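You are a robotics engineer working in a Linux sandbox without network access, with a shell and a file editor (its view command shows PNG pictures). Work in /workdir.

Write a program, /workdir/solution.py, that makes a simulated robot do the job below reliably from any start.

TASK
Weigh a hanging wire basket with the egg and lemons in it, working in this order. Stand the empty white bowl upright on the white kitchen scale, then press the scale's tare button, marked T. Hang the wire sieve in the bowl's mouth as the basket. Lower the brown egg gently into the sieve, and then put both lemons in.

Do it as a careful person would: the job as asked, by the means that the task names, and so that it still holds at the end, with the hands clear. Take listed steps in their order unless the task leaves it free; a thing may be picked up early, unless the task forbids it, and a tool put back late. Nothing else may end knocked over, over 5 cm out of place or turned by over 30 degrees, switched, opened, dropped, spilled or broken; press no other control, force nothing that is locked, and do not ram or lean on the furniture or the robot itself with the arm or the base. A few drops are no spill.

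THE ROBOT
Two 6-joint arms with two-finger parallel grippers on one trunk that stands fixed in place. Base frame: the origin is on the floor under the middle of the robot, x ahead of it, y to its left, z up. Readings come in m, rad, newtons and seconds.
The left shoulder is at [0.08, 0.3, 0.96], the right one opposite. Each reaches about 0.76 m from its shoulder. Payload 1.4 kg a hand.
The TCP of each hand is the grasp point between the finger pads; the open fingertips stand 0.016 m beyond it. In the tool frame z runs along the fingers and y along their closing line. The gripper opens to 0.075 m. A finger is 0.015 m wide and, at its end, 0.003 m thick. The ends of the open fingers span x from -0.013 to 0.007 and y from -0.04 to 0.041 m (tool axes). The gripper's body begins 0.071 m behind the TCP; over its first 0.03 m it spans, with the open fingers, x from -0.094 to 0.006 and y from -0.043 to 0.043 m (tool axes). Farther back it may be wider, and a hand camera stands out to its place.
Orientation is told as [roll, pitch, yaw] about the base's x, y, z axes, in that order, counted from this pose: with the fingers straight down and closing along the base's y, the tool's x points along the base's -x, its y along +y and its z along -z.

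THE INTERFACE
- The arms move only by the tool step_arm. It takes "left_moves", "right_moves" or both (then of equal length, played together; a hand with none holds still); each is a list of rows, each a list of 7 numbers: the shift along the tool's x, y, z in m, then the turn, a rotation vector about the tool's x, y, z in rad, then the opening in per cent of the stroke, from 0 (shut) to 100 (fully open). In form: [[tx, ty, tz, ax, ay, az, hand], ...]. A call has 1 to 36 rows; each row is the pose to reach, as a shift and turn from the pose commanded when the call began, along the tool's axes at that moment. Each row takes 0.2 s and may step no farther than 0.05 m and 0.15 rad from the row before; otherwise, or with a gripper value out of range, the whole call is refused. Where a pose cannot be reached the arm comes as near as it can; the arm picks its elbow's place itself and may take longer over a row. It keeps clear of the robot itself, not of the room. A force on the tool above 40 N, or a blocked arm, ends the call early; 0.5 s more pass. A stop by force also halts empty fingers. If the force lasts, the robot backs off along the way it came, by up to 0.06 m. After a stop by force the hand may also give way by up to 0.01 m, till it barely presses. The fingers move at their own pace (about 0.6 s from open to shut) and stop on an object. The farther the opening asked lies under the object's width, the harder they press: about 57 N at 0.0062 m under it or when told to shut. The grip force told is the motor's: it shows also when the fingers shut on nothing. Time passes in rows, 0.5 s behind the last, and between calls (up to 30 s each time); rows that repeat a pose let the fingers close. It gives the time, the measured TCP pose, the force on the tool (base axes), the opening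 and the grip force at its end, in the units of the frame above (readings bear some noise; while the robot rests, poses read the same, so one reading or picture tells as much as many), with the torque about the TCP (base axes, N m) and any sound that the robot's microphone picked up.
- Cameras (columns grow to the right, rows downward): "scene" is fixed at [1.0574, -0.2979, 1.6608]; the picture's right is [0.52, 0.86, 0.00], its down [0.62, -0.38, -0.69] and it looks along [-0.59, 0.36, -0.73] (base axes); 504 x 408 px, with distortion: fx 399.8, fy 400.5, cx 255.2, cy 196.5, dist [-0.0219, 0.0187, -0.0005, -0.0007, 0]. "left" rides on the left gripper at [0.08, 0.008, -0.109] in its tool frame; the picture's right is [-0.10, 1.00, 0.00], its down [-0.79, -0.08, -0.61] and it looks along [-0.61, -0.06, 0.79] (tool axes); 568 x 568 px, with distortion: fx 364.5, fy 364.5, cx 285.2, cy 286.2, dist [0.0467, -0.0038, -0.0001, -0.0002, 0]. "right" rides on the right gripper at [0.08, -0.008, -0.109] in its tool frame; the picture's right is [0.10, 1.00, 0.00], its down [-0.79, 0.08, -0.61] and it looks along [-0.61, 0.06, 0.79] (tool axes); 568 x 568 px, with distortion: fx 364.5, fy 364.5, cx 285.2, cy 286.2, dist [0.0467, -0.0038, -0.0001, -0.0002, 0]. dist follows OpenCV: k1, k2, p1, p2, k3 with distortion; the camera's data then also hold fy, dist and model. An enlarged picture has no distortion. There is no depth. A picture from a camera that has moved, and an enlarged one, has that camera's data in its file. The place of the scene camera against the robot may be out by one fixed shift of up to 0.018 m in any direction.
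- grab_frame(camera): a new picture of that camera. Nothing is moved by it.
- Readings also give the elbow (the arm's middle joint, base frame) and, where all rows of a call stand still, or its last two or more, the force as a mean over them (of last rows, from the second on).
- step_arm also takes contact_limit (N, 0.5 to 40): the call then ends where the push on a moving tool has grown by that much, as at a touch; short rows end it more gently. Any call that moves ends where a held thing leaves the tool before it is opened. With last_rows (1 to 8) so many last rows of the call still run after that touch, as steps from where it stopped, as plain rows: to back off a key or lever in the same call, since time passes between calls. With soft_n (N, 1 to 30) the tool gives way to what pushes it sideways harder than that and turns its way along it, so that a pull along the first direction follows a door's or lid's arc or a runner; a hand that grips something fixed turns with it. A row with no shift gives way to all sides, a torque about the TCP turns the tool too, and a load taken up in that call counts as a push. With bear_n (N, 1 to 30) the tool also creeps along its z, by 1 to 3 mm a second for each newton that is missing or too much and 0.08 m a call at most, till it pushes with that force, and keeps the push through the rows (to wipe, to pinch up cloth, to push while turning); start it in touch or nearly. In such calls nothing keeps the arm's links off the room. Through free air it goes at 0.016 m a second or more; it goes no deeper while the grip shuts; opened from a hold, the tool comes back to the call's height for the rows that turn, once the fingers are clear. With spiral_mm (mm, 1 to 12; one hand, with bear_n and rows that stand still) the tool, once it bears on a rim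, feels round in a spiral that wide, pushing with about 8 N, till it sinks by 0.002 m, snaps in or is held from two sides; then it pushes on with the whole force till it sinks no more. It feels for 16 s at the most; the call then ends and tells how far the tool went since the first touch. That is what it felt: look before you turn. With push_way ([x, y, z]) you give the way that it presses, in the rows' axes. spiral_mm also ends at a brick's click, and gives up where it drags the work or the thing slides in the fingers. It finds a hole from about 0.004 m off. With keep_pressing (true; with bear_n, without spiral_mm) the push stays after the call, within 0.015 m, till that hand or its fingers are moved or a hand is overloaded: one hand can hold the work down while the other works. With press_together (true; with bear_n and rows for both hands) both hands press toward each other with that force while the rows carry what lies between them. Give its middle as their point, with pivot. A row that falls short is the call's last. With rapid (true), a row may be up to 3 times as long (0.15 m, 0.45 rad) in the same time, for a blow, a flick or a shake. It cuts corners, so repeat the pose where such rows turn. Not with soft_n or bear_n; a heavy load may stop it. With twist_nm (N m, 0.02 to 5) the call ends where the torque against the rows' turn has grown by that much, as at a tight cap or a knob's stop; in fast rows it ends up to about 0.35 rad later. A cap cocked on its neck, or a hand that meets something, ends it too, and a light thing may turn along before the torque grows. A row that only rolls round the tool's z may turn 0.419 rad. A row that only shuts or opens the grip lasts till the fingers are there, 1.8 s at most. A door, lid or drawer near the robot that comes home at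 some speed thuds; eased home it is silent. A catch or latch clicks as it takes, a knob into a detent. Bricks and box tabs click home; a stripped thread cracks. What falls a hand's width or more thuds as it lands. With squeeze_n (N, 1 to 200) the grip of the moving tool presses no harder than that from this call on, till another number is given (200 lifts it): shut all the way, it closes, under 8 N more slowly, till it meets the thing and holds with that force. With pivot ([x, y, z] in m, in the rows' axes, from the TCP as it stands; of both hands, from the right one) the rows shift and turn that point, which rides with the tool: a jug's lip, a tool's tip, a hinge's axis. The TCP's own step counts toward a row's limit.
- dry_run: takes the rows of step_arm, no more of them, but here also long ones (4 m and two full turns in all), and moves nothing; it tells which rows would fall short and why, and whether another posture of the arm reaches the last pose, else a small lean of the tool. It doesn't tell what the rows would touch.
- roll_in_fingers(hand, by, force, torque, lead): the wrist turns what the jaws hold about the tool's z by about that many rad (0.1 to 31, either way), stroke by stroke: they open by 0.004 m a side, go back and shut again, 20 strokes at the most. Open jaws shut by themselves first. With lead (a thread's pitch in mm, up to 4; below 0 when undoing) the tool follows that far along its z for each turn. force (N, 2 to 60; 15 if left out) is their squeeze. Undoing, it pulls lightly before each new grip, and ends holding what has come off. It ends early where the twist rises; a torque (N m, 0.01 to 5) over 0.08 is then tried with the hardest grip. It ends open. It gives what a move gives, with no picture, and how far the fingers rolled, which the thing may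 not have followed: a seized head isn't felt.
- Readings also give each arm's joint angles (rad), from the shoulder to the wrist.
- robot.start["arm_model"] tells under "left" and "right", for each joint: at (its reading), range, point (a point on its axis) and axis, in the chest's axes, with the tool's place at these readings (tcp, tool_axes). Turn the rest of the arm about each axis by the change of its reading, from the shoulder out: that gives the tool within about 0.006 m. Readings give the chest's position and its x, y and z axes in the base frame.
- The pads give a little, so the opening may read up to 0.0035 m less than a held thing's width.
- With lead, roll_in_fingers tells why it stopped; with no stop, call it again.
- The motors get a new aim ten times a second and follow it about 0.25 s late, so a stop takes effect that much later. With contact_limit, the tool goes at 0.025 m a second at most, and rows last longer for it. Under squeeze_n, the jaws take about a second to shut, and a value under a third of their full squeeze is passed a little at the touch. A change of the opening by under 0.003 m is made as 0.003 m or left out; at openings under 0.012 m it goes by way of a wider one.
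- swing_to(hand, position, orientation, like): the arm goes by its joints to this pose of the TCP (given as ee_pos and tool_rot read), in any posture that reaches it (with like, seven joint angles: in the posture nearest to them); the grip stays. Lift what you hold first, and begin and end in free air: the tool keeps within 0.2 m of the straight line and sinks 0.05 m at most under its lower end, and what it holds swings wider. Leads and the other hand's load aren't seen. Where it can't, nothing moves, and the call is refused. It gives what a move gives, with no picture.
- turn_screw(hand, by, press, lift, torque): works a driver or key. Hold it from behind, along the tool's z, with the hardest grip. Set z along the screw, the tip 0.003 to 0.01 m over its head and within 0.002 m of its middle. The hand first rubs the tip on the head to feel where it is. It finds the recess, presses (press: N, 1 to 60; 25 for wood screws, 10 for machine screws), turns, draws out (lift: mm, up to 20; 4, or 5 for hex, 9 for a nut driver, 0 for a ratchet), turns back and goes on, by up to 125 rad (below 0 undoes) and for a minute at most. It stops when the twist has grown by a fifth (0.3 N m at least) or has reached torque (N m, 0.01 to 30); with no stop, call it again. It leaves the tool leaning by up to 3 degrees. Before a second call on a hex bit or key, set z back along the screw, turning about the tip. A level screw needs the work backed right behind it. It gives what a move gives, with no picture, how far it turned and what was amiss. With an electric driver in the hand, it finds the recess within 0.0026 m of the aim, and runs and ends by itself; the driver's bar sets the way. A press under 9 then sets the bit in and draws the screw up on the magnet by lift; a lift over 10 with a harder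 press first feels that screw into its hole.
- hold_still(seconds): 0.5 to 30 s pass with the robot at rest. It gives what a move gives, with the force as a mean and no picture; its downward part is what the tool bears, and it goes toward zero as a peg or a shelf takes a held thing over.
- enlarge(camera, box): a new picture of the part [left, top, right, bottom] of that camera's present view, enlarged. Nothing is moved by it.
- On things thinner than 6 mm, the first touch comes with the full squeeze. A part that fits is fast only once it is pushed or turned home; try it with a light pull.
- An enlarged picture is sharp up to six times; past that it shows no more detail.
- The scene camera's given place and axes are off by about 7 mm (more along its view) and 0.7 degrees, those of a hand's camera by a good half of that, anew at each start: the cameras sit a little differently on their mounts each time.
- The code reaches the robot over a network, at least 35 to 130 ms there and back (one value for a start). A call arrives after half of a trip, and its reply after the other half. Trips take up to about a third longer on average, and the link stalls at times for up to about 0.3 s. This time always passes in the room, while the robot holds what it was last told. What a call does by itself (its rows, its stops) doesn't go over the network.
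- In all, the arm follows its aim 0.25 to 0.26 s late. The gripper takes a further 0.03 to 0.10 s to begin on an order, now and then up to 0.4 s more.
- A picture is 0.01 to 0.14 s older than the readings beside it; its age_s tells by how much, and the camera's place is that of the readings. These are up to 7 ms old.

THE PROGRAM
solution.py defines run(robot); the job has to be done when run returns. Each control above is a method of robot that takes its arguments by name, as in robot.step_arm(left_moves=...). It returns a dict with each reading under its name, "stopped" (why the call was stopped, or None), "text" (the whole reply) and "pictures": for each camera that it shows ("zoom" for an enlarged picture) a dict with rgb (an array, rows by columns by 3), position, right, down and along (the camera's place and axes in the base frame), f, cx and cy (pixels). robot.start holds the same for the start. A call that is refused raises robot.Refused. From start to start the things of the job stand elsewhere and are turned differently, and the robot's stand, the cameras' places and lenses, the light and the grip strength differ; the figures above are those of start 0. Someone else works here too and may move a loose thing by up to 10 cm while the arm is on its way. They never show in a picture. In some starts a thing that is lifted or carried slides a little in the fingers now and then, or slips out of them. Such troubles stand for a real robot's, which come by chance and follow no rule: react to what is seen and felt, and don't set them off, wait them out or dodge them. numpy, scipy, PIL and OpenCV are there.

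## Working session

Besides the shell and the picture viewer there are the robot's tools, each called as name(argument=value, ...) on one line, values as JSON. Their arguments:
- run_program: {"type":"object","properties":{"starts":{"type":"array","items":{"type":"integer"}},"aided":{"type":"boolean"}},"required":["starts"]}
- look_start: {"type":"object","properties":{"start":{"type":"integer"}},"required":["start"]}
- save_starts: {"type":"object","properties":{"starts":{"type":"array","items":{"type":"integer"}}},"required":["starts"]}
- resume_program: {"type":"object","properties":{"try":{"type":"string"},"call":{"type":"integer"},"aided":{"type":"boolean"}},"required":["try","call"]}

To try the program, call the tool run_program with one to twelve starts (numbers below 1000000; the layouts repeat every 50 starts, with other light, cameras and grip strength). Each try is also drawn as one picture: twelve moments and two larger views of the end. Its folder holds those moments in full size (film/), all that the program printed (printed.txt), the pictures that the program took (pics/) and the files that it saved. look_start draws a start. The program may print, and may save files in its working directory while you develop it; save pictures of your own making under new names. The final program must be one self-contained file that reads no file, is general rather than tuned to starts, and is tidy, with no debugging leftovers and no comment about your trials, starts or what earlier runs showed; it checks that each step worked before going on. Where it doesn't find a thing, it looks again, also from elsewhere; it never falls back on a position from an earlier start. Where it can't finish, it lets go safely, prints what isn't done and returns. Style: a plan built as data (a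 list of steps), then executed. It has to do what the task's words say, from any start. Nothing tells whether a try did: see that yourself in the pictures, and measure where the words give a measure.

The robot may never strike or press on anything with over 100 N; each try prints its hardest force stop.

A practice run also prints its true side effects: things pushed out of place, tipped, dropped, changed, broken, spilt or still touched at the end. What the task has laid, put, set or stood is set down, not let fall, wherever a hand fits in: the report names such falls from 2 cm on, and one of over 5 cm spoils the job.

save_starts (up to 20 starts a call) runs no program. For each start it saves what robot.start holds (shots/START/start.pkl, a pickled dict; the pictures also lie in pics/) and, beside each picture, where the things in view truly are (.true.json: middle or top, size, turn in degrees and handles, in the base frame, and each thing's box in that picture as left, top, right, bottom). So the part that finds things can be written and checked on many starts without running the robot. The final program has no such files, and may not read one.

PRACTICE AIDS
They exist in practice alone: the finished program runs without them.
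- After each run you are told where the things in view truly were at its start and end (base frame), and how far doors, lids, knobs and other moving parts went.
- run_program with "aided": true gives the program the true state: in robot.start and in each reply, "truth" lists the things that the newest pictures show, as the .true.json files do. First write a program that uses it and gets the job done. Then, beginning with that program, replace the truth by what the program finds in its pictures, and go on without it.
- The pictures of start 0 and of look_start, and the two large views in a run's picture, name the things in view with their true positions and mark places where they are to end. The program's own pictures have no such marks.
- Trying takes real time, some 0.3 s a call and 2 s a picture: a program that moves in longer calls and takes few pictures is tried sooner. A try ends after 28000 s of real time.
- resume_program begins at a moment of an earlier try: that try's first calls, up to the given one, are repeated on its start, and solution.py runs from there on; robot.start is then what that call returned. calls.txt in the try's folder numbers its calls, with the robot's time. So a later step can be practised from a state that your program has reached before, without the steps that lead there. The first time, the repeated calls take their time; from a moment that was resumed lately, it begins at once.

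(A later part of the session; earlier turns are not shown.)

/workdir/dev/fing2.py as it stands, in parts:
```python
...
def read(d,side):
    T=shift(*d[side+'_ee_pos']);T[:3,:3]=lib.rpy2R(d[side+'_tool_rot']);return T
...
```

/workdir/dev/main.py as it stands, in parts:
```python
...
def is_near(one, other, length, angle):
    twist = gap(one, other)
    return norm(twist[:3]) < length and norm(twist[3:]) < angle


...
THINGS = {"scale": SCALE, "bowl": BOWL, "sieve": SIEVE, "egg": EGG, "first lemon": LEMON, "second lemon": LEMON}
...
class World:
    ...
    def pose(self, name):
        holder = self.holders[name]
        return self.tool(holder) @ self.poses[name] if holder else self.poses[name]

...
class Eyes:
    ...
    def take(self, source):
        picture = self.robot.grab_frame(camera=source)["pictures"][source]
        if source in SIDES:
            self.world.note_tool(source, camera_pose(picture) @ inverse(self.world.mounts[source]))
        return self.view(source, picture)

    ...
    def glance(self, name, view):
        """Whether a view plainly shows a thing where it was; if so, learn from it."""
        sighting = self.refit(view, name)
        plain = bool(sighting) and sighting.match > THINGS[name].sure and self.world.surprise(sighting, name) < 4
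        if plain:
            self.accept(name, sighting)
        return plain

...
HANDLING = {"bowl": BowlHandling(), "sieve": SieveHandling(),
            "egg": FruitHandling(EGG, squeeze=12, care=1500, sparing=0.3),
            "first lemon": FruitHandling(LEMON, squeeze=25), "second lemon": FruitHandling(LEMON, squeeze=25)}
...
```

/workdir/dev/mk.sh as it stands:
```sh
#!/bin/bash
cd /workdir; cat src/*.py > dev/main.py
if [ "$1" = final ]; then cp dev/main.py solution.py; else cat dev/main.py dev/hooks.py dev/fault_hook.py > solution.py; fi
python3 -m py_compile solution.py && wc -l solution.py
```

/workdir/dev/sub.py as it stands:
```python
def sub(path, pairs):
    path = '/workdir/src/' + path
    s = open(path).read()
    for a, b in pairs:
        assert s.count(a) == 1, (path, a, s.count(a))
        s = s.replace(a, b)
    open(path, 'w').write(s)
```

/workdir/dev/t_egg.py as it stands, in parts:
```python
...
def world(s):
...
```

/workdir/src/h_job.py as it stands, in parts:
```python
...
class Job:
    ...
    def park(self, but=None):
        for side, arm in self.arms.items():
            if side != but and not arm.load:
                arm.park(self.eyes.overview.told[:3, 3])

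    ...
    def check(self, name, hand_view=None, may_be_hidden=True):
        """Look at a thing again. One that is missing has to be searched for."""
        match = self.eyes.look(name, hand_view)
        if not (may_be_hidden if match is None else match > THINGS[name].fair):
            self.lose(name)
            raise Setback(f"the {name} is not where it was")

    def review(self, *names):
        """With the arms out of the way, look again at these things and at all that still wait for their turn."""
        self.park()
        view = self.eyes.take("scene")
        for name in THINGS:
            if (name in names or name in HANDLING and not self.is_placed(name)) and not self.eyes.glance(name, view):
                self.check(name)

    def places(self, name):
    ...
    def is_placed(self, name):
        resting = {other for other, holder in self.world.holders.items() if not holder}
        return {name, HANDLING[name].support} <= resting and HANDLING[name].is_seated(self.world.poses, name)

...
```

```bash
cd /workdir && awk '/FORCED/{f=1} f' runs/022_start304/log.txt | cut -c1-220 | tail -70; cat dev/hooks.py
```

```text
[616 2636.5] look sieve 0.12 [s615:1.00/0.00/0.5 s615:1.00/0.12/1.3 s616:1.00/0.23/1.8 s616:0.85/0.31/1.6 s616:1.00/0.25/1.4 s616:1.00/0.26/1.5 s616:0.98/0.24/3.3 s616:1.00/0.26/3.2 s616:1.00/0.23/1.9 s616:1.00/0.26/3.3 
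[617 2694.6]   travel left to [ 522.2  168.1 1136.7] tilt 36 off [-4.  -1.1  2.5] 0.7 clr 94/99 F [-1.6  0.1 -0.9] w 74.9 g 0.1
[620 2694.6] look sieve 0.18 [s619:1.00/0.12/0.5 s619:1.00/0.18/0.7 s620:1.00/0.28/1.8 s620:1.00/0.19/1.6 s620:1.00/0.34/3.1 s620:1.00/0.30/3.3 s620:1.00/0.31/1.6 s620:1.00/0.21/1.7 s620:1.00/0.32/1.7] at [626.4 -38.1 96
[622 2694.6] look sieve 0.23 [s621:1.00/0.09/0.1 s621:0.98/0.23/3.1 s622:1.00/0.27/2.0 s622:1.00/0.30/3.2 s622:1.00/0.40/3.2 s622:1.00/0.24/1.4 s622:1.00/0.21/1.3 s622:1.00/0.26/2.5] at [685.7 -44.1 958.7] yaw -135 tilt 
[624 2694.6] look sieve 0.15 [s623:1.00/0.15/0.5 s623:1.00/0.15/0.3 s624:1.00/0.29/2.7 s624:1.00/0.32/2.8 s624:1.00/0.30/2.1 s624:1.00/0.40/3.3 s624:1.00/0.35/2.2 s624:1.00/0.33/2.8 s624:1.00/0.34/2.1 s624:1.00/0.44/3.3 
[626 2694.6] look sieve 0.13 [s625:0.95/0.09/0.5 s625:0.90/0.13/2.0 s626:1.00/0.36/1.5 s626:1.00/0.30/1.1 s626:1.00/0.31/1.1 s626:1.00/0.26/1.2 s626:1.00/0.31/1.7 s626:0.97/0.33/1.2 s626:0.99/0.42/1.6 s626:1.00/0.38/3.4 
[627 2748.0]   travel left to [ 275.5  283.  1125.8] tilt 30 off [ 3.6 -1.4  2.4] 0.7 clr 94/99 F [ 1.6 -2.7  4.7] w 74.9 g 0.1
[629 2785.0]   travel left to [ 538.1  419.8 1137.3] tilt 37 off [-4.4 -0.6 -5.4] 0.9 clr 94/99 F [ 0.1 -1.4 -0.3] w 74.9 g 0.0
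[632 2785.0] look sieve 0.38 [s631:1.00/0.15/0.7 s631:0.95/0.38/1.1 s632:1.00/0.32/1.2 s632:1.00/0.31/0.8 s632:1.00/0.26/0.8 s632:1.00/0.24/0.3 s632:1.00/0.37/1.3 s632:1.00/0.34/1.1 s632:1.00/0.32/2.7 s632:1.00/0.34/1.4 
[632 2785.0] find sieve [] unknown
[632 2785.0] ##### setback: the sieve is nowhere to be seen
[632 2785.0] ##### find the things
[633 2828.0]   travel left to [ 284.8  381.8 1093.4] tilt 37 off [ 3.2  3.1 -0.2] 1.1 clr 72/99 F [1.9 2.3 3.8] w 74.9 g 0.1
[636 2828.0] look sieve 0.33 [s635:1.00/0.33/0.7 s635:1.00/0.23/1.1 s636:1.00/0.33/0.5 s636:1.00/0.29/0.4 s636:1.00/0.29/2.9 s636:1.00/0.31/1.9 s636:1.00/0.19/2.5 s636:1.00/0.22/2.2 s636:1.00/0.40/1.1 s636:1.00/0.30/1.9]
[638 2828.0] look sieve 0.35 [s637:1.00/0.33/0.2 s637:1.00/0.35/0.1 s638:1.00/0.34/2.4 s638:1.00/0.38/2.3 s638:1.00/0.41/0.2 s638:1.00/0.40/2.5 s638:1.00/0.19/1.7 s638:1.00/0.39/2.3 s638:1.00/0.42/2.2 s638:1.00/0.40/0.1 
[640 2828.0] look sieve 0.35 [s639:0.92/0.28/0.5 s639:0.90/0.35/0.6 s640:0.95/0.43/0.4 s640:0.89/0.20/2.5 s640:0.95/0.17/2.8 s640:0.96/0.22/1.2 s640:0.87/0.16/2.4 s640:0.97/0.28/1.7 s640:0.93/0.43/0.7 s640:0.98/0.16/2.9 
[642 2828.0] look sieve 0.4 [s641:1.00/0.33/0.4 s641:1.00/0.40/0.8 s642:1.00/0.43/2.3 s642:1.00/0.28/2.7 s642:1.00/0.26/3.2 s642:1.00/0.33/3.1 s642:1.00/0.28/3.3 s642:1.00/0.30/2.6 s642:1.00/0.31/1.7 s642:1.00/0.40/2.3 s
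[643 2882.5]   travel right to [ 272.7 -189.8 1130.8] tilt 26 off [ 1.3 -1.4 -2.8] 0.5 clr 42/99 F [ 1.8 -2.4  0.1] w 74.6 g 0.0
[646 2882.5] look sieve 0.36 [s645:1.00/0.31/0.6 s645:1.00/0.36/0.8 s646:1.00/0.34/0.3 s646:1.00/0.43/0.3 s646:1.00/0.34/3.1 s646:1.00/0.24/3.0 s646:1.00/0.32/0.5 s646:1.00/0.22/2.4 s646:1.00/0.42/0.3 s646:1.00/0.32/0.6]
[648 2882.5] look sieve 0.28 [s647:1.00/0.10/0.1 s647:1.00/0.28/1.3 s648:1.00/0.29/1.1 s648:1.00/0.18/1.3 s648:1.00/0.29/1.8 s648:1.00/0.33/1.1 s648:1.00/0.29/1.6 s648:1.00/0.25/1.0 s648:1.00/0.36/1.1] at [ 546.6 -150.3 
[650 2882.5] look sieve 0.26 [s649:0.97/0.17/0.3 s649:1.00/0.26/2.1 s650:1.00/0.35/3.3 s650:1.00/0.41/0.8 s650:1.00/0.25/3.0 s650:1.00/0.36/0.6 s650:1.00/0.22/3.2 s650:0.98/0.35/2.1 s650:1.00/0.40/0.7 s650:0.97/0.38/2.1]
[652 2882.5] look sieve 0.11 [s651:0.96/0.06/0.3 s651:1.00/0.11/1.6 s652:1.00/0.29/1.6 s652:1.00/0.24/3.2 s652:1.00/0.23/1.2 s652:1.00/0.42/3.2 s652:1.00/0.27/1.3 s652:1.00/0.12/1.3 s652:1.00/0.22/2.4 s652:1.00/0.28/1.4 
[653 2932.1]   travel right to [ 537.4 -175.2 1136.9] tilt 37 off [-2.7  0.7  3.7] 0.5 clr 94/99 F [-8.4 -1.2 -6.2] w 74.6 g 0.0
[656 2932.1] look sieve 0.18 [s655:1.00/0.06/0.3 s655:1.00/0.18/0.7 s656:0.98/0.42/1.6 s656:1.00/0.42/1.7 s656:1.00/0.27/1.0 s656:0.98/0.35/2.4 s656:1.00/0.21/1.8 s656:0.99/0.38/0.8 s656:1.00/0.39/1.5 s656:1.00/0.40/1.7 
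[658 2932.1] look sieve 0.14 [s657:1.00/0.14/0.5 s658:1.00/0.37/2.4 s658:0.92/0.32/3.9 s658:1.00/0.09/2.6 s658:1.00/0.25/1.8 s658:1.00/0.12/3.1 s658:0.95/0.29/5.0 s658:1.00/0.11/2.6 s658:1.00/0.35/1.2 s658:0.91/0.32/3.1 
[660 2932.1] look sieve 0.34 [s659:0.79/0.23/0.8 s659:0.86/0.34/1.1 s660:0.93/0.39/0.9 s660:0.90/0.25/1.5 s660:1.00/0.25/1.3 s660:1.00/0.23/2.2 s660:1.00/0.14/2.1 s660:0.95/0.26/0.5 s660:0.93/0.40/0.7 s660:0.96/0.25/0.6 
[662 2932.1] look sieve 0.1 [s661:1.00/0.00/0.4 s661:0.70/0.10/0.4 s662:1.00/0.18/3.0 s662:1.00/0.14/3.2 s662:1.00/0.17/2.9 s662:1.00/0.18/3.6 s662:0.90/0.17/2.0 s662:1.00/0.17/3.6 s662:1.00/0.17/5.3 s662:1.00/0.23/4.8 s
[663 2987.9]   travel right to [ 292.1  -37.1 1131.1] tilt 25 off [ 3.5  1.  -1.2] 0.3 clr 94/99 F [5.3 2.4 5.4] w 74.6 g 0.0
[666 2987.9] look sieve 0.51 [s665:1.00/0.31/0.3 s665:0.85/0.51/2.0 s666:1.00/0.29/3.2 s666:1.00/0.36/2.4 s666:1.00/0.26/0.5 s666:1.00/0.22/1.9 s666:0.97/0.28/1.5 s666:1.00/0.23/2.2 s666:1.00/0.32/2.4] at [ 643.3 -102.1 
[667 3027.2]   travel right to [ 497.8 -171.2 1122.7] tilt 28 off [-5.3 -1.6  2.2] 0.2 clr 62/99 F [3.1 2.1 4. ] w 74.6 g 0.1
[670 3027.2] look sieve 0.12 [s669:0.77/0.00/0.3 s669:1.00/0.12/0.8 s670:1.00/0.36/2.8 s670:1.00/0.22/3.1 s670:1.00/0.27/2.6 s670:1.00/0.19/3.1 s670:0.85/0.40/2.1 s670:1.00/0.23/1.6 s670:0.83/0.40/2.2] at [600.9 -71.9 96
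[672 3027.2] look sieve 0.15 [s671:0.91/0.13/0.3 s671:0.99/0.15/0.8 s672:0.90/0.38/1.8 s672:1.00/0.25/2.7 s672:0.88/0.29/1.7 s672:1.00/0.24/2.7 s672:0.90/0.29/2.1 s672:1.00/0.11/1.9 s672:0.91/0.33/1.9] at [ 616.1 -146.7 
[674 3027.2] look sieve 0.15 [s673:1.00/0.00/0.6 s673:1.00/0.15/0.6 s674:1.00/0.34/2.9 s674:1.00/0.22/2.1 s674:1.00/0.40/2.1 s674:1.00/0.26/2.1 s674:1.00/0.34/3.1 s674:1.00/0.30/2.7 s674:1.00/0.27/2.9 s674:1.00/0.32/3.0]
[675 3044.1]   travel right to [ 504.1  -45.3 1138.5] tilt 41 off [ 2.  -1.6 -2. ] 0.4 clr 94/99 F [ 0.3 -0.1  0.2] w 74.6 g 0.0
[678 3044.1] look sieve 0.38 [s677:1.00/0.13/0.2 s677:1.00/0.38/1.4 s678:1.00/0.24/3.4 s678:1.00/0.28/0.4 s678:0.98/0.38/2.1 s678:1.00/0.38/0.4 s678:1.00/0.16/2.2 s678:1.00/0.23/0.6 s678:0.97/0.37/2.1 s678:1.00/0.34/0.5]
[680 3044.1] look sieve 0.17 [s679:1.00/0.17/0.5 s679:1.00/0.17/1.8 s680:1.00/0.35/2.9 s680:1.00/0.26/1.9 s680:1.00/0.23/3.6 s680:1.00/0.23/2.5 s680:1.00/0.35/2.1 s680:1.00/0.27/1.4 s680:0.92/0.32/2.3 s680:1.00/0.12/2.4 
[682 3044.1] look sieve 0.2 [s681:1.00/0.09/0.5 s681:0.95/0.20/1.5 s682:1.00/0.37/1.4 s682:1.00/0.30/0.8 s682:0.99/0.25/1.4 s682:1.00/0.21/2.4 s682:1.00/0.31/1.6 s682:1.00/0.27/1.3 s682:1.00/0.32/1.1 s682:1.00/0.22/3.1 s
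[684 3044.1] look sieve 0.23 [s683:1.00/0.10/0.3 s683:0.99/0.23/0.8 s684:0.97/0.19/0.8 s684:0.74/0.30/2.0 s684:0.81/0.26/2.1 s684:0.80/0.23/1.7 s684:1.00/0.12/1.6 s684:0.80/0.31/2.1 s684:0.99/0.22/2.7 s684:0.79/0.29/2.7 
[685 3101.4]   travel right to [ 284.8 -381.8 1093.4] tilt 37 off [2.  2.1 0.6] 0.4 clr 94/99 F [2.9 1.9 2.9] w 74.6 g 0.1
[686 3107.0]   travel left to [ 348.1  191.1 1133.4] tilt 30 off [ 0.6  2.1 -1.6] 0.6 clr 59/99 F [-1.6  1.5 -4.1] w 74.9 g 0.1
[688 3107.0] look sieve 0.72 [s688:1.00/0.08/0.3 s688:0.85/0.72/2.1] at [ 655.  -134.3  971.9] yaw 20 tilt 50.5 err [ -6.5  -1.2 -14.7]
[689 3142.9]   travel left to [ 284.8  381.8 1093.4] tilt 37 off [ 0.9 -1.1  3.7] 0.7 clr 59/99 F [ 2.3 -0.7  2.5] w 74.9 g 0.1
[690 3147.9]   travel right to [ 506.7 -178.1 1111.1] tilt 28 off [-3.9 -0.4  2.4] 0.5 clr 75/99 F [-6.9 -3.1 -5.6] w 74.6 g 0.1
[691 3147.9] find sieve [r691:0.83/0.78/3.4 r691:0.82/0.81/3.5] at [ 658.3 -136.4  974.2] yaw 19 tilt 50.8 err [ -3.1  -2.2 -14.3]
[692 3150.8]   travel right to [ 513.4 -185.2 1110.8] tilt 28 off [-2.   2.9 -0.9] 0.5 clr 62/99 F [2.6 1.  2.8] w 74.6 g 0.1
[694 3150.8] look sieve 0.82 [s694:0.83/0.70/1.0 s694:0.83/0.66/1.6 r693:0.83/0.82/1.3 r693:0.83/0.80/1.3] at [ 658.4 -137.   974.2] yaw 19 tilt 50.9 err [ -3.   -2.7 -14.4]
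[695 3158.4]   travel right to [ 497.2 -141.9 1110.6] tilt 28 off [ 3.8  1.9 -4. ] 0.7 clr 67/99 F [-2.5  0.3 -2.1] w 74.6 g 0.0
[698 3158.4] look sieve 0.93 [r696:0.82/0.36/0.8 r696:0.82/0.38/1.0 s697:0.83/0.69/1.2 s697:0.83/0.64/1.8 r696:0.89/0.93/5.5 r696:0.54/0.28/119.9 s697:1.00/0.76/1.2 s697:1.00/0.74/1.1] at [ 657.5 -146.9  987.6] yaw 21 ti
[698 3158.4] ##### hang the sieve in the bowl
[699 3166.0]   travel right to [ 284.8 -381.8 1093.4] tilt 37 off [-2.9  1.1  2.1] 1.0 clr 75/99 F [1.8 1.1 3.5] w 74.6 g 0.0
[701 3166.0] look bowl 0.71 [s701:0.57/0.71/3.0] at [ 615.5 -108.6  922.7] yaw 10 tilt 1.0 err [ -3.5 -15.6   4.7]
[701 3166.0] plan grasp sieve left 8211.0 tilt 60
[701 3166.0] plan grasp sieve right 2123.5 tilt 52
[701 3166.0] ##### setback: neither arm can get there
[701 3166.0] ##### hang the sieve in the bowl
[703 3166.0] look bowl 0.74 [s703:0.57/0.74/3.0] at [ 615.5 -108.6  922.7] yaw 10 tilt 1.0 err [ -3.5 -15.6   4.7]
[703 3166.0] plan grasp sieve left 8211.0 tilt 60
[703 3166.0] plan grasp sieve right 2123.5 tilt 52
[703 3166.0] ##### setback: neither arm can get there
[703 3166.0] ##### hang the sieve in the bowl
[705 3166.0] look bowl 0.74 [s705:0.57/0.74/3.0] at [ 615.5 -108.6  922.7] yaw 10 tilt 1.0 err [ -3.5 -15.6   4.7]
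[705 3166.0] plan grasp sieve left 8211.0 tilt 60
[705 3166.0] plan grasp sieve right 2123.5 tilt 52
[705 3166.0] ##### setback: neither arm can get there
[705 3166.0] ##### hang the sieve in the bowl
[707 3166.0] look bowl 0.74 [s707:0.57/0.74/3.0] at [ 615.5 -108.6  922.7] yaw 10 tilt 1.0 err [ -3.5 -15.6   4.7]
[707 3166.0] plan grasp sieve left 8211.0 tilt 60
[707 3166.0] plan grasp sieve right 2123.5 tilt 52
[707 3166.0] ##### setback: neither arm can get there
[707 3166.0] ##### not done: hang the sieve in the bowl; lower the egg into the sieve; put the first lemon in; put the second lemon in; draw back and look the result over


# ================================================================ dev hooks
import copy, pickle, sys, time, traceback
sys.path.insert(0, '/workdir/dev')
np.set_printoptions(suppress=True, linewidth=200, precision=1)
LOG = open('log.txt', 'w', buffering=1)
STATE = dict(truth={}, t=0, calls=0, shots=[], reply=None)
_print = print
def log(*a): _print(f"[{STATE['calls']:3d} {STATE['t']:5.1f}]", *a, file=LOG)
def print(*a): _print(*a); log('#####', *a)
def true_of(things):
    T = {}; lem = []
    for t in things:
        n = t['name']
        if n == 'cereal bowl': T['bowl'] = np.array(t['centre']) - (0, 0, .034)
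        if n == 'kitchen scale pan': T['scale'] = np.array(t['top']) - (.018, 0, .018)
        if n == 'sieve': T['sieve'] = np.array(t['centre'])
        if n == 'egg': T['egg'] = np.array(t['centre'])
        if n == 'lemon': lem.append(np.array(t['centre']))
    T['lemons'] = lem
    return T
def err(world, name):
    T = STATE['truth']
    if name not in world.poses: return 'unknown'
    P = world.pose(name); p = P[:3, 3]
    if name == 'sieve': p = (P @ shift(-.0625, 0, .0545))[:3, 3]
    t = min(T['lemons'], key=lambda l: norm(l - p)) if 'lemon' in name and T.get('lemons') else T.get(name)
    return f"at {P[:3,3]*1e3} yaw {np.degrees(yaw_of(P)):.0f} tilt {np.degrees(tilt_of(P)):.1f}" + ('' if t is None else f' err {(p-t)*1e3}')
class Spy:
    def __init__(s, r): s.r = r; s.start = r.start; s.Refused = r.Refused
    def __getattr__(s, k):
        f = getattr(s.r, k)
        def g(**kw):
            rep = f(**kw); STATE['calls'] += 1; STATE['t'] = rep.get('t', STATE['t'])
            if rep.get('truth'): STATE['truth'] = true_of(rep['truth']); STATE['raw'] = rep['truth']
            odd = [(a, rep[a]) for a in rep if a not in ('stopped', 'text', 't', 'pictures', 'truth') and not a.startswith(('left_', 'right_', 'chest')) and 'allow a turn' not in a and 'times; it has' not in a and a != 'taken']
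            if odd or rep.get('stopped'): log('   !!', rep.get('stopped'), odd)
            if k == 'step_arm': STATE['reply'] = rep
            return rep
        return g
def wrap(cls, name):
    def deco(h):
        f = getattr(cls, name); setattr(cls, name, lambda *a, **k: h(f, *a, **k))
    return deco
def force(side):
    r = STATE['reply']; return f"F {np.array(r[side+'_contact_force'])} w {r[side+'_grip_width']*1e3:.1f} g {r[side+'_finger_force']}"
@wrap(Arm, 'slide')
def _(f, s, goal, *a, **k):
    d = gap(goal, s.tool); r = f(s, goal, *a, **k); m = gap(s.tool, goal)
    log(f'  slide {s.side} by {d[:3]*1e3} {np.degrees(norm(d[3:])):.0f}deg -> off {m[:3]*1e3} {np.degrees(norm(m[3:])):.1f}', force(s.side)); return r
@wrap(Arm, 'travel')
def _(f, s, goal):
    f(s, goal); m = gap(s.tool, goal)
    log(f'  travel {s.side} to {goal[:3,3]*1e3} tilt {180-np.degrees(tilt_of(goal)):.0f} off {m[:3]*1e3} {np.degrees(norm(m[3:])):.1f}', STATE['path'], force(s.side))
@wrap(Arm, 'set_fingers')
def _(f, s, o, *a, **k):
    t = s.tool; r = f(s, o, *a, **k); log(f'  fingers {s.side} {o*1e3:.0f}', force(s.side), 'moved', gap(s.tool, t)[:3]*1e3); return r
@wrap(Eyes, 'view')
def _(f, s, source, picture):
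    known = source in s.whites; v = f(s, source, picture)
    if known and picture is not s.overview.picture:
        v.number = STATE['calls']
        STATE['shots'].append(dict(call=STATE['calls'], source=source, picture=picture, whites=dict(s.whites), world=copy.deepcopy(s.world.__dict__), truth=STATE.get('raw'), fits=[]))
    return v
@wrap(Eyes, 'fit')
def _(f, s, view, name, *a):
    g = f(s, view, name, *a)
    for sh in STATE['shots'][::-1]:
        if sh['call'] == view.number: sh['fits'].append(dict(name=name, relative=g.relative, shown=g.shown, match=g.match)); break
    STATE.setdefault('fits', []).append(f"{view.source[0]}{view.number}:{g.shown:.2f}/{g.match:.2f}" + (f"/{s.world.surprise(g, name):.1f}" if name in s.world.poses else ''))
    return g
def fits():
    o = []
    for x in STATE.pop('fits', []):
        if x not in o: o.append(x)
    return ' '.join(o)
@wrap(Eyes, 'look')
def _(f, s, name, *a, **k):
    fits(); r = f(s, name, *a, **k); w = s.world
    held = f' held {w.poses[name][:3,3]*1e3} {np.degrees(Rotation.from_matrix(w.poses[name][:3,:3]).as_rotvec())}' if w.holders.get(name) else ''
    log(f'look {name} {r and round(r, 2)} [{fits()}]', err(w, name) + held); return r
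@wrap(Room, 'path')
def _(f, s, start, end, hand, load=None):
    q = f(s, start, end, hand, load); T = tool_at(s.side, q)[8:-8]
    c = s.clearance(T, hand).min(); l = s.clearance(T @ load[0], load[1].body).min() if load else 1
    STATE['path'] = f'clr {c*1e3:.0f}/{min(l,.099)*1e3:.0f}'; return q
@wrap(Job, 'find')
def _(f, s, name, *a, **k):
    fits()
    try: return f(s, name, *a, **k)
    finally: log(f'find {name} [{fits()}]', err(s.world, name))
@wrap(Handling, 'plan_grasp')
def _(f, s, room, name, *a, **k):
    r = f(s, room, name, *a, **k); log(f'plan grasp {name} {room.side} {r[1]:.1f} tilt {180-np.degrees(tilt_of(r[0])):.0f}'); return r
@wrap(Handling, 'plan_delivery')
def _(f, s, room, name, held, *a, **k):
    r = f(s, room, name, held, *a, **k)
    log(f'plan delivery {name} {r.price:.1f} tilt {180-np.degrees(tilt_of(r[1])):.0f} rel', ((r[1] @ held) - room.poses[s.support])[:3, 3] * 1e3)
    return r
@wrap(Job, 'let_go')
def _(f, s, arm, over):
    name = arm.load; w = s.world; before = w.pose(name); room = Room(w, arm.side)
    c = room.clearance(arm.tool, hand_body(HANDLING[name].released(name)))
    STATE['released'] = (name, before, c); f(s, arm, over)
@wrap(Job, 'inspect')
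def _(f, s, arm, name):
    f(s, arm, name); n, before, c = STATE['released']; d = (s.world.pose(name) - before)[:3, 3] * 1e3
    log(f"release {name[:3]} d{np.hypot(*d[:2]):.0f},{d[2]:.0f} c{c*1e3:.0f}")
@wrap(Eyes, 'digits')
def _(f, s, v):
    r = f(s, v); log('digits', r); return r
@wrap(Job, '__init__')
def _(f, s, r): STATE['job'] = s; f(s, r)
_run = run
def run(robot):
    if robot.start.get('truth'): STATE['truth'] = true_of(robot.start['truth'])
    try: _run(Spy(robot))
    except Exception: log(traceback.format_exc()); _print(traceback.format_exc()[-600:])
    try:
        e = STATE['job'].eyes; v = e.close_up('scale', .16)
        if v: cv2.imwrite('end.png', np.uint8(v.picture['rgb'])[..., ::-1])
    except Exception: pass
    pickle.dump(STATE['shots'], open('shots.pkl', 'wb'))
@wrap(Job, 'pick_up')
def _(f, s, arm, name):
    before = inverse(s.world.pose(name)) @ arm.tool
    try: f(s, arm, name)
    finally:
        if s.world.holders.get(name): log(f'slid {name[:3]}', (inverse(s.world.poses[name]) - before)[:3, 3] * 1e3)
```

```bash
cd /workdir && cp -r src /tmp/src_before023 && python3 - <<'EOF'
exec(open('/workdir/dev/sub.py').read())
sub('h_job.py', [('''    def review(self, *names):
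        """With the arms out of the way, look again at these things and at all that still wait for their turn."""
        self.park()
        view = self.eyes.take("scene")
        for name in THINGS:
            if (name in names or name in HANDLING and not self.is_placed(name)) and not self.eyes.glance(name, view):
                self.check(name)
''', '''    def is_covered(self, name):
        """Whether what belongs on a thing lies askew over it, so that its outline can't be made out."""
        return any(is_near(self.world.pose(other), self.world.pose(name), 0.1, np.inf)
                   for other in HANDLING if HANDLING[other].support == name and not self.is_placed(other))

    def review(self, *names):
        """With the arms out of the way, look again at these things and at all that still wait for their turn."""
        self.park()
        view = self.eyes.take("scene")
        for name in THINGS:
            wanted = name in names or name in HANDLING and not self.is_placed(name)
            if wanted and not self.is_covered(name) and not self.eyes.glance(name, view):
                self.check(name)
''')])
EOF
python3 dev/faults.py 1=sieve:carry:0.8 && dev/mk.sh && cat dev/dg.py | head -40; cat src/c_vision.py
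```

```text
{2.042: ('sieve', 'carry', 0.8)}
1908 solution.py
"digest of runs: dg.py 011 [starts]"
import sys,glob,re,pickle,numpy as np
np.set_printoptions(suppress=True,precision=0)
for d in sorted(glob.glob(f'/workdir/runs/{sys.argv[1]}_start*'),key=lambda d:int(d.split('start')[1])):
    if sys.argv[2:] and d.split('start')[1] not in sys.argv[2:]: continue
    L=open(d+'/log.txt').read().split('\n');o=[]
    for k,l in enumerate(L):
        c=l[1:4].strip()
        if 'setback' in l or 'not done' in l or 'Error' in l: o.append(f'{c}:'+l.split('#####')[-1].strip()[:90])
        m=re.search(r'look ([a-z ]+) (None|[\d.]+) \[',l)
        if m and (m[2]=='None' or float(m[2])<.7): o.append(f"{c}:{m[1].replace(' lemon','')}{'*' if 'held' in l else ''}={m[2]}")
        if 'heard' in l and 'click' not in l: o.append(f'{c}:'+l.split('heard')[1][3:50])
    clr=[min(map(int,m)) for m in re.findall(r'clr (-?\d+)/(-?\d+)','\n'.join(L))]
    rel=[l.split('release ')[1] for l in L if 'release ' in l]
    print(d.split('/')[-1],L[-2][1:11],'path',min(clr,default=0),'|',' | '.join(rel),'\n    ','; '.join(o))


# ---------------------------------------------------------------- pictures

class View:
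    """One picture, with what is needed to measure in it."""

    def __init__(self, source, picture, white):
        self.source, self.picture = source, picture
        rgb = np.float32(picture["rgb"]) / np.float32(white)
        self.colour = rgb / (rgb.sum(-1, keepdims=True) + 12)
        red, green, blue = np.moveaxis(self.colour, -1, 0)
        yellow = cv2.GaussianBlur(green - blue, (0, 0), 0.7)
        near_yellow = np.maximum(cv2.dilate(yellow, np.ones((5, 5))) - 0.13, 0)
        self.channels = {"grey": np.log(rgb.mean(-1) + 10),
                         "yellow": 4 * np.clip(yellow, 0.09, 0.2),
                         "brown": 6 * np.clip(red - green - near_yellow, 0.02, 0.085)}
        self.hidden = np.zeros(rgb.shape[:2], np.uint8)
        self.told = camera_pose(picture)

    def pixels(self, points):
        """Where points of the camera's frame show."""
        depth = np.maximum(points[..., 2], 1e-3)
        x, y = points[..., 0] / depth, points[..., 1] / depth
        k1, k2, p1, p2, k3 = self.picture.get("dist", np.zeros(5))
        r2 = np.minimum(x * x + y * y, 2.5)
        gain = 1 + r2 * (k1 + r2 * (k2 + r2 * k3))
        x, y = x * gain + 2 * p1 * x * y + p2 * (r2 + 2 * x * x), y * gain + p1 * (r2 + 2 * y * y) + 2 * p2 * x * y
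        f = self.picture["f"]
        pixels = np.stack([f * x + self.picture["cx"], self.picture.get("fy", f) * y + self.picture["cy"]], -1)
        return np.clip(pixels, -5000, 5000)

    def hide(self, points, border):
        """Mask out a convex body, given by points of the camera's frame."""
        points = points[points[:, 2] > 0.01]
        if len(points) > 2:
            hull = cv2.convexHull(np.int32(self.pixels(points)))
            cv2.fillConvexPoly(self.hidden, hull, 1)
            cv2.polylines(self.hidden, [hull], True, 1, 2 * border)

    def shows(self, pixels):
        return sample(self.hidden, pixels, order=0, outside=1) == 0


def camera_pose(picture):
    pose = shift(*picture["position"])
    pose[:3, :3] = Rotation.from_matrix(np.c_[picture["right"], picture["down"], picture["along"]]).as_matrix()
    return pose


def sample(image, pixels, order=1, outside=None):
    return map_coordinates(image, [pixels[..., 1], pixels[..., 0]], order=order,
                           mode="nearest" if outside is None else "constant", cval=outside or 0)


def white_of(view, camera):
    """The camera's colour cast, taken from the grey worktop."""
    top = block((0.42, -0.35, COUNTER), (0.85, 0.35, COUNTER), (60, 90, 1))
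    pixels = view.pixels(place(inverse(camera), top))
    column, row = np.int32(pixels[view.shows(pixels)]).T
    colour = np.median(view.colour[row, column], axis=0) if len(row) > 100 else np.ones(3)
    return colour / colour.mean()


def scan(view, camera, shape, guess, span, count):
    """The likeliest poses of a shape near a guess, from edges in the picture laid flat at its height."""
    cell, eye, level = 0.002, camera[:3, 3], guess[2, 3] + shape.height
    templates = []
    for yaw in (np.arange(0, shape.period, shape.yaw_step) + shape.period / 2) % shape.period - shape.period / 2:
        pose = nudged(guess, np.r_[0, 0, 0, 0, 0, yaw])
        points, kinds = shape.outline((inverse(pose) @ camera)[:3, 3])
        rays = place(pose, points) - eye
        flat = (eye + rays * (level - eye[2]) / np.minimum(rays[..., 2:], -0.01) - guess[:3, 3]) @ (1, 1j, 0)
        templates.append((pose, flat[:, 2] / cell, np.exp(1j * np.angle(flat[:, -1] - flat[:, 0])) / 1j, kinds))
    half = int(min(max(np.abs(spots).max() for _, spots, _, _ in templates), 200)) + 2
    rows, columns = (int(reach / cell) + half for reach in span)
    ground = np.dstack([*np.mgrid[-rows:rows + 1, -columns:columns + 1] * cell + guess[:2, 3, None, None],
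                        np.full((2 * rows + 1, 2 * columns + 1), level)])
    pixels = view.pixels(place(inverse(camera), ground))
    grey = shape.channel == "grey"
    blur = max(0.5, 0.4 * cell * view.picture["f"] / norm(guess[:3, 3] - eye))
    image = sample(cv2.GaussianBlur(view.channels[shape.channel], (0, 0), blur), pixels)
    down, across = np.gradient(cv2.GaussianBlur(image, (0, 0), 0.5))
    slope = -(down + 1j * across) * cv2.erode(np.uint8(view.shows(pixels)), np.ones((3, 3)))
    slope /= np.sqrt(cv2.GaussianBlur(np.abs(slope) ** 2, (0, 0), 2.5)) + (0.005 if grey else 0.1)
    lines = slope * np.exp(1j * np.angle(slope)) * grey
    field = cv2.GaussianBlur(np.float32(np.dstack([slope.real, slope.imag, lines.real, lines.imag])), (0, 0), 1)
    scores = []
    for _, spots, normals, kinds in templates:
        steps, wires = 0.8 * normals * kinds * (kinds < EITHER), normals ** 2
        template = np.zeros((2 * half + 1, 2 * half + 1, 4), np.float32)
        at = np.clip(np.int32(np.round([spots.real, spots.imag])) + half, 0, 2 * half)
        np.add.at(template, tuple(at), np.c_[steps.real, steps.imag, wires.real, wires.imag])
        scores.append(cv2.matchTemplate(field, template, cv2.TM_CCORR))
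    scores, found = np.array(scores), []
    for _ in range(count):
        turn, row, column = np.unravel_index(scores.argmax(), scores.shape)
        found.append(moved(templates[turn][0], np.array([row + half - rows, column + half - columns, 0]) * cell))
        turns = np.arange(turn - 3, turn + 4) % len(templates)
        scores[turns, max(row - 18, 0):row + 19, max(column - 18, 0):column + 19] = -np.inf
    return found


def edge_offsets(view, image, pixels, normals, kinds, wire_width, reach):
    """How far along each stroke's normal the picture has the edge, and whether it has one."""
    steps = np.arange(-reach - 4, reach + 4.1, 0.5)
    probes = pixels[:, :, None] + steps[:, None] * normals[:, None, None]
    slopes = -2 * gaussian_filter1d(sample(image, probes), 1.5, axis=2, order=1)
    slope, texture = slopes.mean(1), 0.5 * gaussian_filter1d(slopes.std(1), 2, axis=1)
    width = np.clip(wire_width, 1, 8)[:, None, None]
    window = np.exp(-0.5 * ((steps[:, None] - steps) / width) ** 2) / (5 * width)
    edge, kinds = np.abs(slope) - texture, kinds[:, None]
    ridge, step = (np.einsum("sij,sj->si", window, profile) for profile in (edge, slope))
    response = np.select([kinds == WIRE, kinds == HOOP, kinds == EITHER], [ridge - np.abs(step) / 2, ridge, edge],
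                         slope * kinds - texture)
    response *= view.shows(probes[:, 2])
    liking = np.tanh(response / 0.1) * np.exp(-0.5 * (steps / reach) ** 2)
    peak = (response[:, 1:-1] > response[:, :-2]) & (response[:, 1:-1] >= response[:, 2:])
    at = np.argmax(np.where(peak, liking[:, 1:-1], -1), axis=1) + 1
    before, top, after = (response[np.arange(len(at)), at + k] for k in (-1, 0, 1))
    offsets = steps[at] + 0.25 * np.clip((before - after) / np.minimum(before - 2 * top + after, -1e-9), -1, 1)
    return offsets, (top > 0.008) & peak.any(1)


@dataclass
class Sighting:
    """A thing's pose in a camera's frame. root @ gap(true pose, relative) should equal target."""
    view: View
    relative: np.ndarray
    root: np.ndarray
    target: np.ndarray
    shown: float                # the share of the outline that nothing hides
    match: float                # the share of that which the picture bears out; less if a whole wire is missing
    guess: np.ndarray = None    # the pose in the base frame from which it was traced


def trace(view, shape, relative, covariance, reach, blocked=None):
    """Draw a shape's outline onto the picture's edges, beginning reach pixels around a guess."""
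    start, prior, f = relative, inverse(covariance), view.picture["f"]
    image = view.channels[shape.channel]
    for reach in np.geomspace(max(reach, 3), 2.5, 7):
        points, kinds = shape.outline(inverse(relative)[:3, 3])
        points = place(relative, points)
        pixels, middle = view.pixels(points), points[:, 2]
        along = pixels[:, -1] - pixels[:, 0]
        normals = along[:, ::-1] * (-1, 1) / (norm(along, axis=1, keepdims=True) + 1e-9)
        depth = np.maximum(middle[:, 2], 0.01)
        shown = view.shows(pixels).all(1)
        if blocked:
            shown &= ~blocked(middle)
        offsets, found = edge_offsets(view, image, pixels, normals, kinds, WIRE_RADIUS * f / depth, reach)
        pull = np.c_[normals, -(normals * middle[:, :2]).sum(1) / depth] * (f / depth)[:, None]
        slopes = np.c_[pull, np.cross(middle - relative[:3, 3], pull)]
        noise = np.hypot(0.5, 0.6 * shape.slack * f / depth)
        step = np.zeros(6)
        for _ in range(4):
            misses = offsets - slopes @ step
            weights = (found & shown) / (1 + (misses / np.maximum(noise, reach / 3)) ** 2) ** 2 / (2 * noise) ** 2
            information = slopes.T @ (weights[:, None] * slopes)
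            evidence = slopes.T @ (weights * offsets)
            step = np.linalg.solve(information + prior, evidence + prior @ gap(start, relative))
        relative = nudged(relative, step)
    agrees = found & shown & (np.abs(offsets - slopes @ step) < 1.8 * noise)
    match = agrees.sum() / max(shown.sum(), 1)
    parts = [agrees[part].mean() for part in (shown & (kinds == WIRE), shown & (kinds == HOOP)) if part.sum() >= 15]
    match = np.sqrt(match * min([match, *parts]))
    values, vectors = np.linalg.eigh(information)
    root = np.sqrt(np.maximum(values, 1e-6))[:, None] * vectors.T
    target = np.linalg.solve(root.T, evidence - information @ step)
    unknown = np.diag(np.r_[[shape.slack] * 3, [0.004] * 3] ** 2)
    unknown[:3, :3] += np.outer(relative[:3, 3], relative[:3, 3]) * (0.5 * shape.slack / shape.size) ** 2
    soften = inverse(np.linalg.cholesky(np.eye(6) + root @ unknown @ root.T))
    return Sighting(view, relative, soften @ root, soften @ target, shown.mean(), match)
```

run_program(starts=[301,310,313,317], aided=true)

```text
start 301: the program ran to its end; ended at 515 s after 256 calls; force stops 0; side effects: sieve was dropped, not set down; picture: runs/023_start301/film.png
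truly, at the start (base frame, m): cereal bowl middle [0.53, 0.21, 0.934], turned -180.0 degrees; kitchen scale pan top [0.528, 0.01, 0.918], turned -90.0 degrees; kitchen scale tare button middle [0.424, -0.045, 0.919], slid to -0.0 (shut 0.0, open 0.002); sieve middle [0.55, -0.19, 0.946], turned -180.0 degrees; egg middle [0.37, -0.14, 0.92], turned -22.0 degrees; lemon middle [0.35, 0.176, 0.928]; lemon middle [0.39, 0.258, 0.929]; glass mixing bowl middle [0.45, -0.51, 0.959], turned -90.0 degrees; biscuit dough middle [0.65, 0.35, 0.912]; kitchen scale middle [0.51, 0.01, 0.909], turned -90.0 degrees; top baking unit drawer middle [0.534, -0.338, 0.771], slid to 0.0 (shut 0.0, open 0.475); pastry brush middle [0.7, 0.21, 0.906], turned -2.0 degrees
truly, at the end (base frame, m): cereal bowl middle [0.534, 0.008, 0.952], turned -171.0 degrees; kitchen scale pan top [0.528, 0.01, 0.918], turned -90.0 degrees; kitchen scale tare button middle [0.424, -0.045, 0.919], slid to -0.0 (shut 0.0, open 0.002); sieve middle [0.469, -0.002, 1.008], turned -172.0 degrees; egg middle [0.558, 0.023, 0.982], turned -67.0 degrees; lemon middle [0.511, 0.032, 0.998]; lemon middle [0.531, -0.024, 0.99]; glass mixing bowl middle [0.45, -0.51, 0.959], turned -90.0 degrees; biscuit dough middle [0.65, 0.35, 0.912]
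truly, parts that move: kitchen scale tare button slides from 0 (shut) to 2 (open) mm: -0 at the start, -0 to 0.7 on the way, -0 at the end; top baking unit drawer slides from 0 (shut) to 475 (open) mm: 0 at the start, 0 to 0 on the way, 0 at the end; right baking cupboard door turns from 0 (shut) to 108 (open) degrees: 0 at the start, 0 to 0 on the way, 0 at the end
find the things
stand the bowl on the scale
press the tare button
hang the sieve in the bowl
FORCED DROP ('sieve', 'carry', 0.8) [ 570.5  -22.8 1140.7]
setback: left the tool (forced)
bring the empty hands above the things
find the things
hang the sieve in the bowl
lower the egg into the sieve
put the first lemon in
put the second lemon in
draw back and look the result over
all done

start 310: the program ran to its end; ended at 398 s after 226 calls; force stops 0; side effects: none; picture: runs/023_start310/film.png
truly, at the start (base frame, m): cereal bowl middle [0.53, 0.16, 0.934], turned -180.0 degrees; kitchen scale pan top [0.528, -0.04, 0.918], turned -90.0 degrees; kitchen scale tare button middle [0.424, -0.095, 0.919], slid to -0.0 (shut 0.0, open 0.002); sieve middle [0.55, -0.24, 0.946], turned -180.0 degrees; egg middle [0.37, -0.19, 0.92], turned -22.0 degrees; lemon middle [0.346, 0.21, 0.928]; lemon middle [0.432, 0.319, 0.929]; glass mixing bowl middle [0.45, -0.56, 0.959], turned -90.0 degrees; biscuit dough middle [0.65, 0.3, 0.912]; top baking unit drawer middle [0.534, -0.388, 0.771], slid to 0.0 (shut 0.0, open 0.475); kitchen scale middle [0.51, -0.04, 0.909], turned -90.0 degrees
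truly, at the end (base frame, m): cereal bowl middle [0.528, -0.042, 0.952], turned 149.0 degrees; kitchen scale tare button middle [0.424, -0.095, 0.919], slid to -0.0 (shut 0.0, open 0.002); sieve middle [0.463, -0.047, 1.009], turned -176.0 degrees; egg middle [0.559, -0.054, 0.981], turned -22.0 degrees; lemon middle [0.505, -0.062, 0.989]; lemon middle [0.534, -0.011, 0.998]; glass mixing bowl middle [0.45, -0.56, 0.959], turned -90.0 degrees; biscuit dough middle [0.65, 0.3, 0.912]
truly, parts that move: kitchen scale tare button slides from 0 (shut) to 2 (open) mm: -0 at the start, -0 to 1.5 on the way, -0 at the end; top baking unit drawer slides from 0 (shut) to 475 (open) mm: 0 at the start, 0 to 0 on the way, 0 at the end; right baking cupboard door turns from 0 (shut) to 108 (open) degrees: 0 at the start, 0 to 0 on the way, 0 at the end
find the things
stand the bowl on the scale
press the tare button
hang the sieve in the bowl
lower the egg into the sieve
put the first lemon in
put the second lemon in
draw back and look the result over
all done

start 313: the program ran to its end; ended at 422 s after 246 calls; force stops 0; side effects: none; picture: runs/023_start313/film.png
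truly, at the start (base frame, m): cereal bowl middle [0.53, 0.11, 0.934], turned -180.0 degrees; kitchen scale pan top [0.528, -0.09, 0.918], turned -90.0 degrees; kitchen scale tare button middle [0.424, -0.145, 0.919], slid to -0.0 (shut 0.0, open 0.002); sieve middle [0.55, -0.29, 0.946], turned -180.0 degrees; egg middle [0.37, -0.24, 0.92], turned -22.0 degrees; lemon middle [0.39, 0.166, 0.928]; lemon middle [0.389, 0.287, 0.929]; glass mixing bowl middle [0.45, -0.61, 0.959], turned -90.0 degrees; biscuit dough middle [0.65, 0.25, 0.912]; top baking unit drawer middle [0.534, -0.438, 0.771], slid to 0.0 (shut 0.0, open 0.475); whisk middle [0.639, -0.602, 0.922], turned 62.0 degrees
truly, at the end (base frame, m): cereal bowl middle [0.529, -0.093, 0.952], turned -165.0 degrees; kitchen scale pan top [0.528, -0.09, 0.918], turned -90.0 degrees; kitchen scale tare button middle [0.424, -0.145, 0.919], slid to -0.0 (shut 0.0, open 0.002); sieve middle [0.464, -0.097, 1.009], turned -178.0 degrees; egg middle [0.557, -0.078, 0.982], turned -59.0 degrees; lemon middle [0.531, -0.124, 0.989]; lemon middle [0.51, -0.062, 0.997]; glass mixing bowl middle [0.45, -0.61, 0.959], turned -90.0 degrees; top baking unit drawer middle [0.534, -0.438, 0.771], slid to 0.0 (shut 0.0, open 0.475); kitchen scale middle [0.51, -0.09, 0.909], turned -90.0 degrees; biscuit dough middle [0.65, 0.25, 0.912]
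truly, parts that move: kitchen scale tare button slides from 0 (shut) to 2 (open) mm: -0 at the start, -0 to 1.4 on the way, -0 at the end; top baking unit drawer slides from 0 (shut) to 475 (open) mm: 0 at the start, 0 to 0 on the way, 0 at the end
find the things
stand the bowl on the scale
setback: the bowl has moved
bring the empty hands above the things
stand the bowl on the scale
press the tare button
hang the sieve in the bowl
lower the egg into the sieve
put the first lemon in
put the second lemon in
draw back and look the result over
all done

start 317: the program ran to its end; ended at 407 s after 244 calls; force stops 0; side effects: none; picture: runs/023_start317/film.png
truly, at the start (base frame, m): cereal bowl middle [0.596, 0.184, 0.934], turned -91.0 degrees; kitchen scale pan top [0.628, 0.01, 0.918], turned -90.0 degrees; kitchen scale tare button middle [0.524, -0.045, 0.919], slid to -0.0 (shut 0.0, open 0.002); sieve middle [0.65, -0.19, 0.946], turned -180.0 degrees; egg middle [0.47, -0.14, 0.92], turned -22.0 degrees; lemon middle [0.436, 0.138, 0.928]; lemon middle [0.485, 0.391, 0.929]; glass mixing bowl middle [0.55, -0.51, 0.959], turned -90.0 degrees; top baking unit drawer middle [0.634, -0.338, 0.771], slid to 0.0 (shut 0.0, open 0.475); right baking cupboard door middle [0.436, 0.184, 0.506], turned to 0.0 degrees (shut 0.0, open 108.0); second baking unit drawer middle [0.634, -0.338, 0.629], slid to 0.0 (shut 0.0, open 0.475); kitchen scale middle [0.61, 0.01, 0.909], turned -90.0 degrees; biscuit dough middle [0.75, 0.35, 0.912]
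truly, at the end (base frame, m): cereal bowl middle [0.616, 0.006, 0.952], turned -112.0 degrees; kitchen scale tare button middle [0.524, -0.045, 0.919], slid to -0.0 (shut 0.0, open 0.002); sieve middle [0.551, -0.004, 1.009], turned -172.0 degrees; egg middle [0.651, 0.0, 0.983], turned -32.0 degrees; lemon middle [0.606, -0.02, 0.99]; lemon middle [0.623, 0.043, 0.997]; glass mixing bowl middle [0.55, -0.51, 0.959], turned -90.0 degrees
truly, parts that move: kitchen scale tare button slides from 0 (shut) to 2 (open) mm: -0 at the start, -0 to 1.2 on the way, -0 at the end; top baking unit drawer slides from 0 (shut) to 475 (open) mm: 0 at the start, 0 to 0 on the way, 0 at the end; right baking cupboard door turns from 0 (shut) to 108 (open) degrees: 0 at the start, 0 to 0 on the way, 0 at the end; second baking unit drawer slides from 0 (shut) to 475 (open) mm: 0 at the start, 0 to 0 on the way, 0 at the end
bring the empty hands above the things
find the things
stand the bowl on the scale
press the tare button
hang the sieve in the bowl
lower the egg into the sieve
put the first lemon in
put the second lemon in
draw back and look the result over
all done
```

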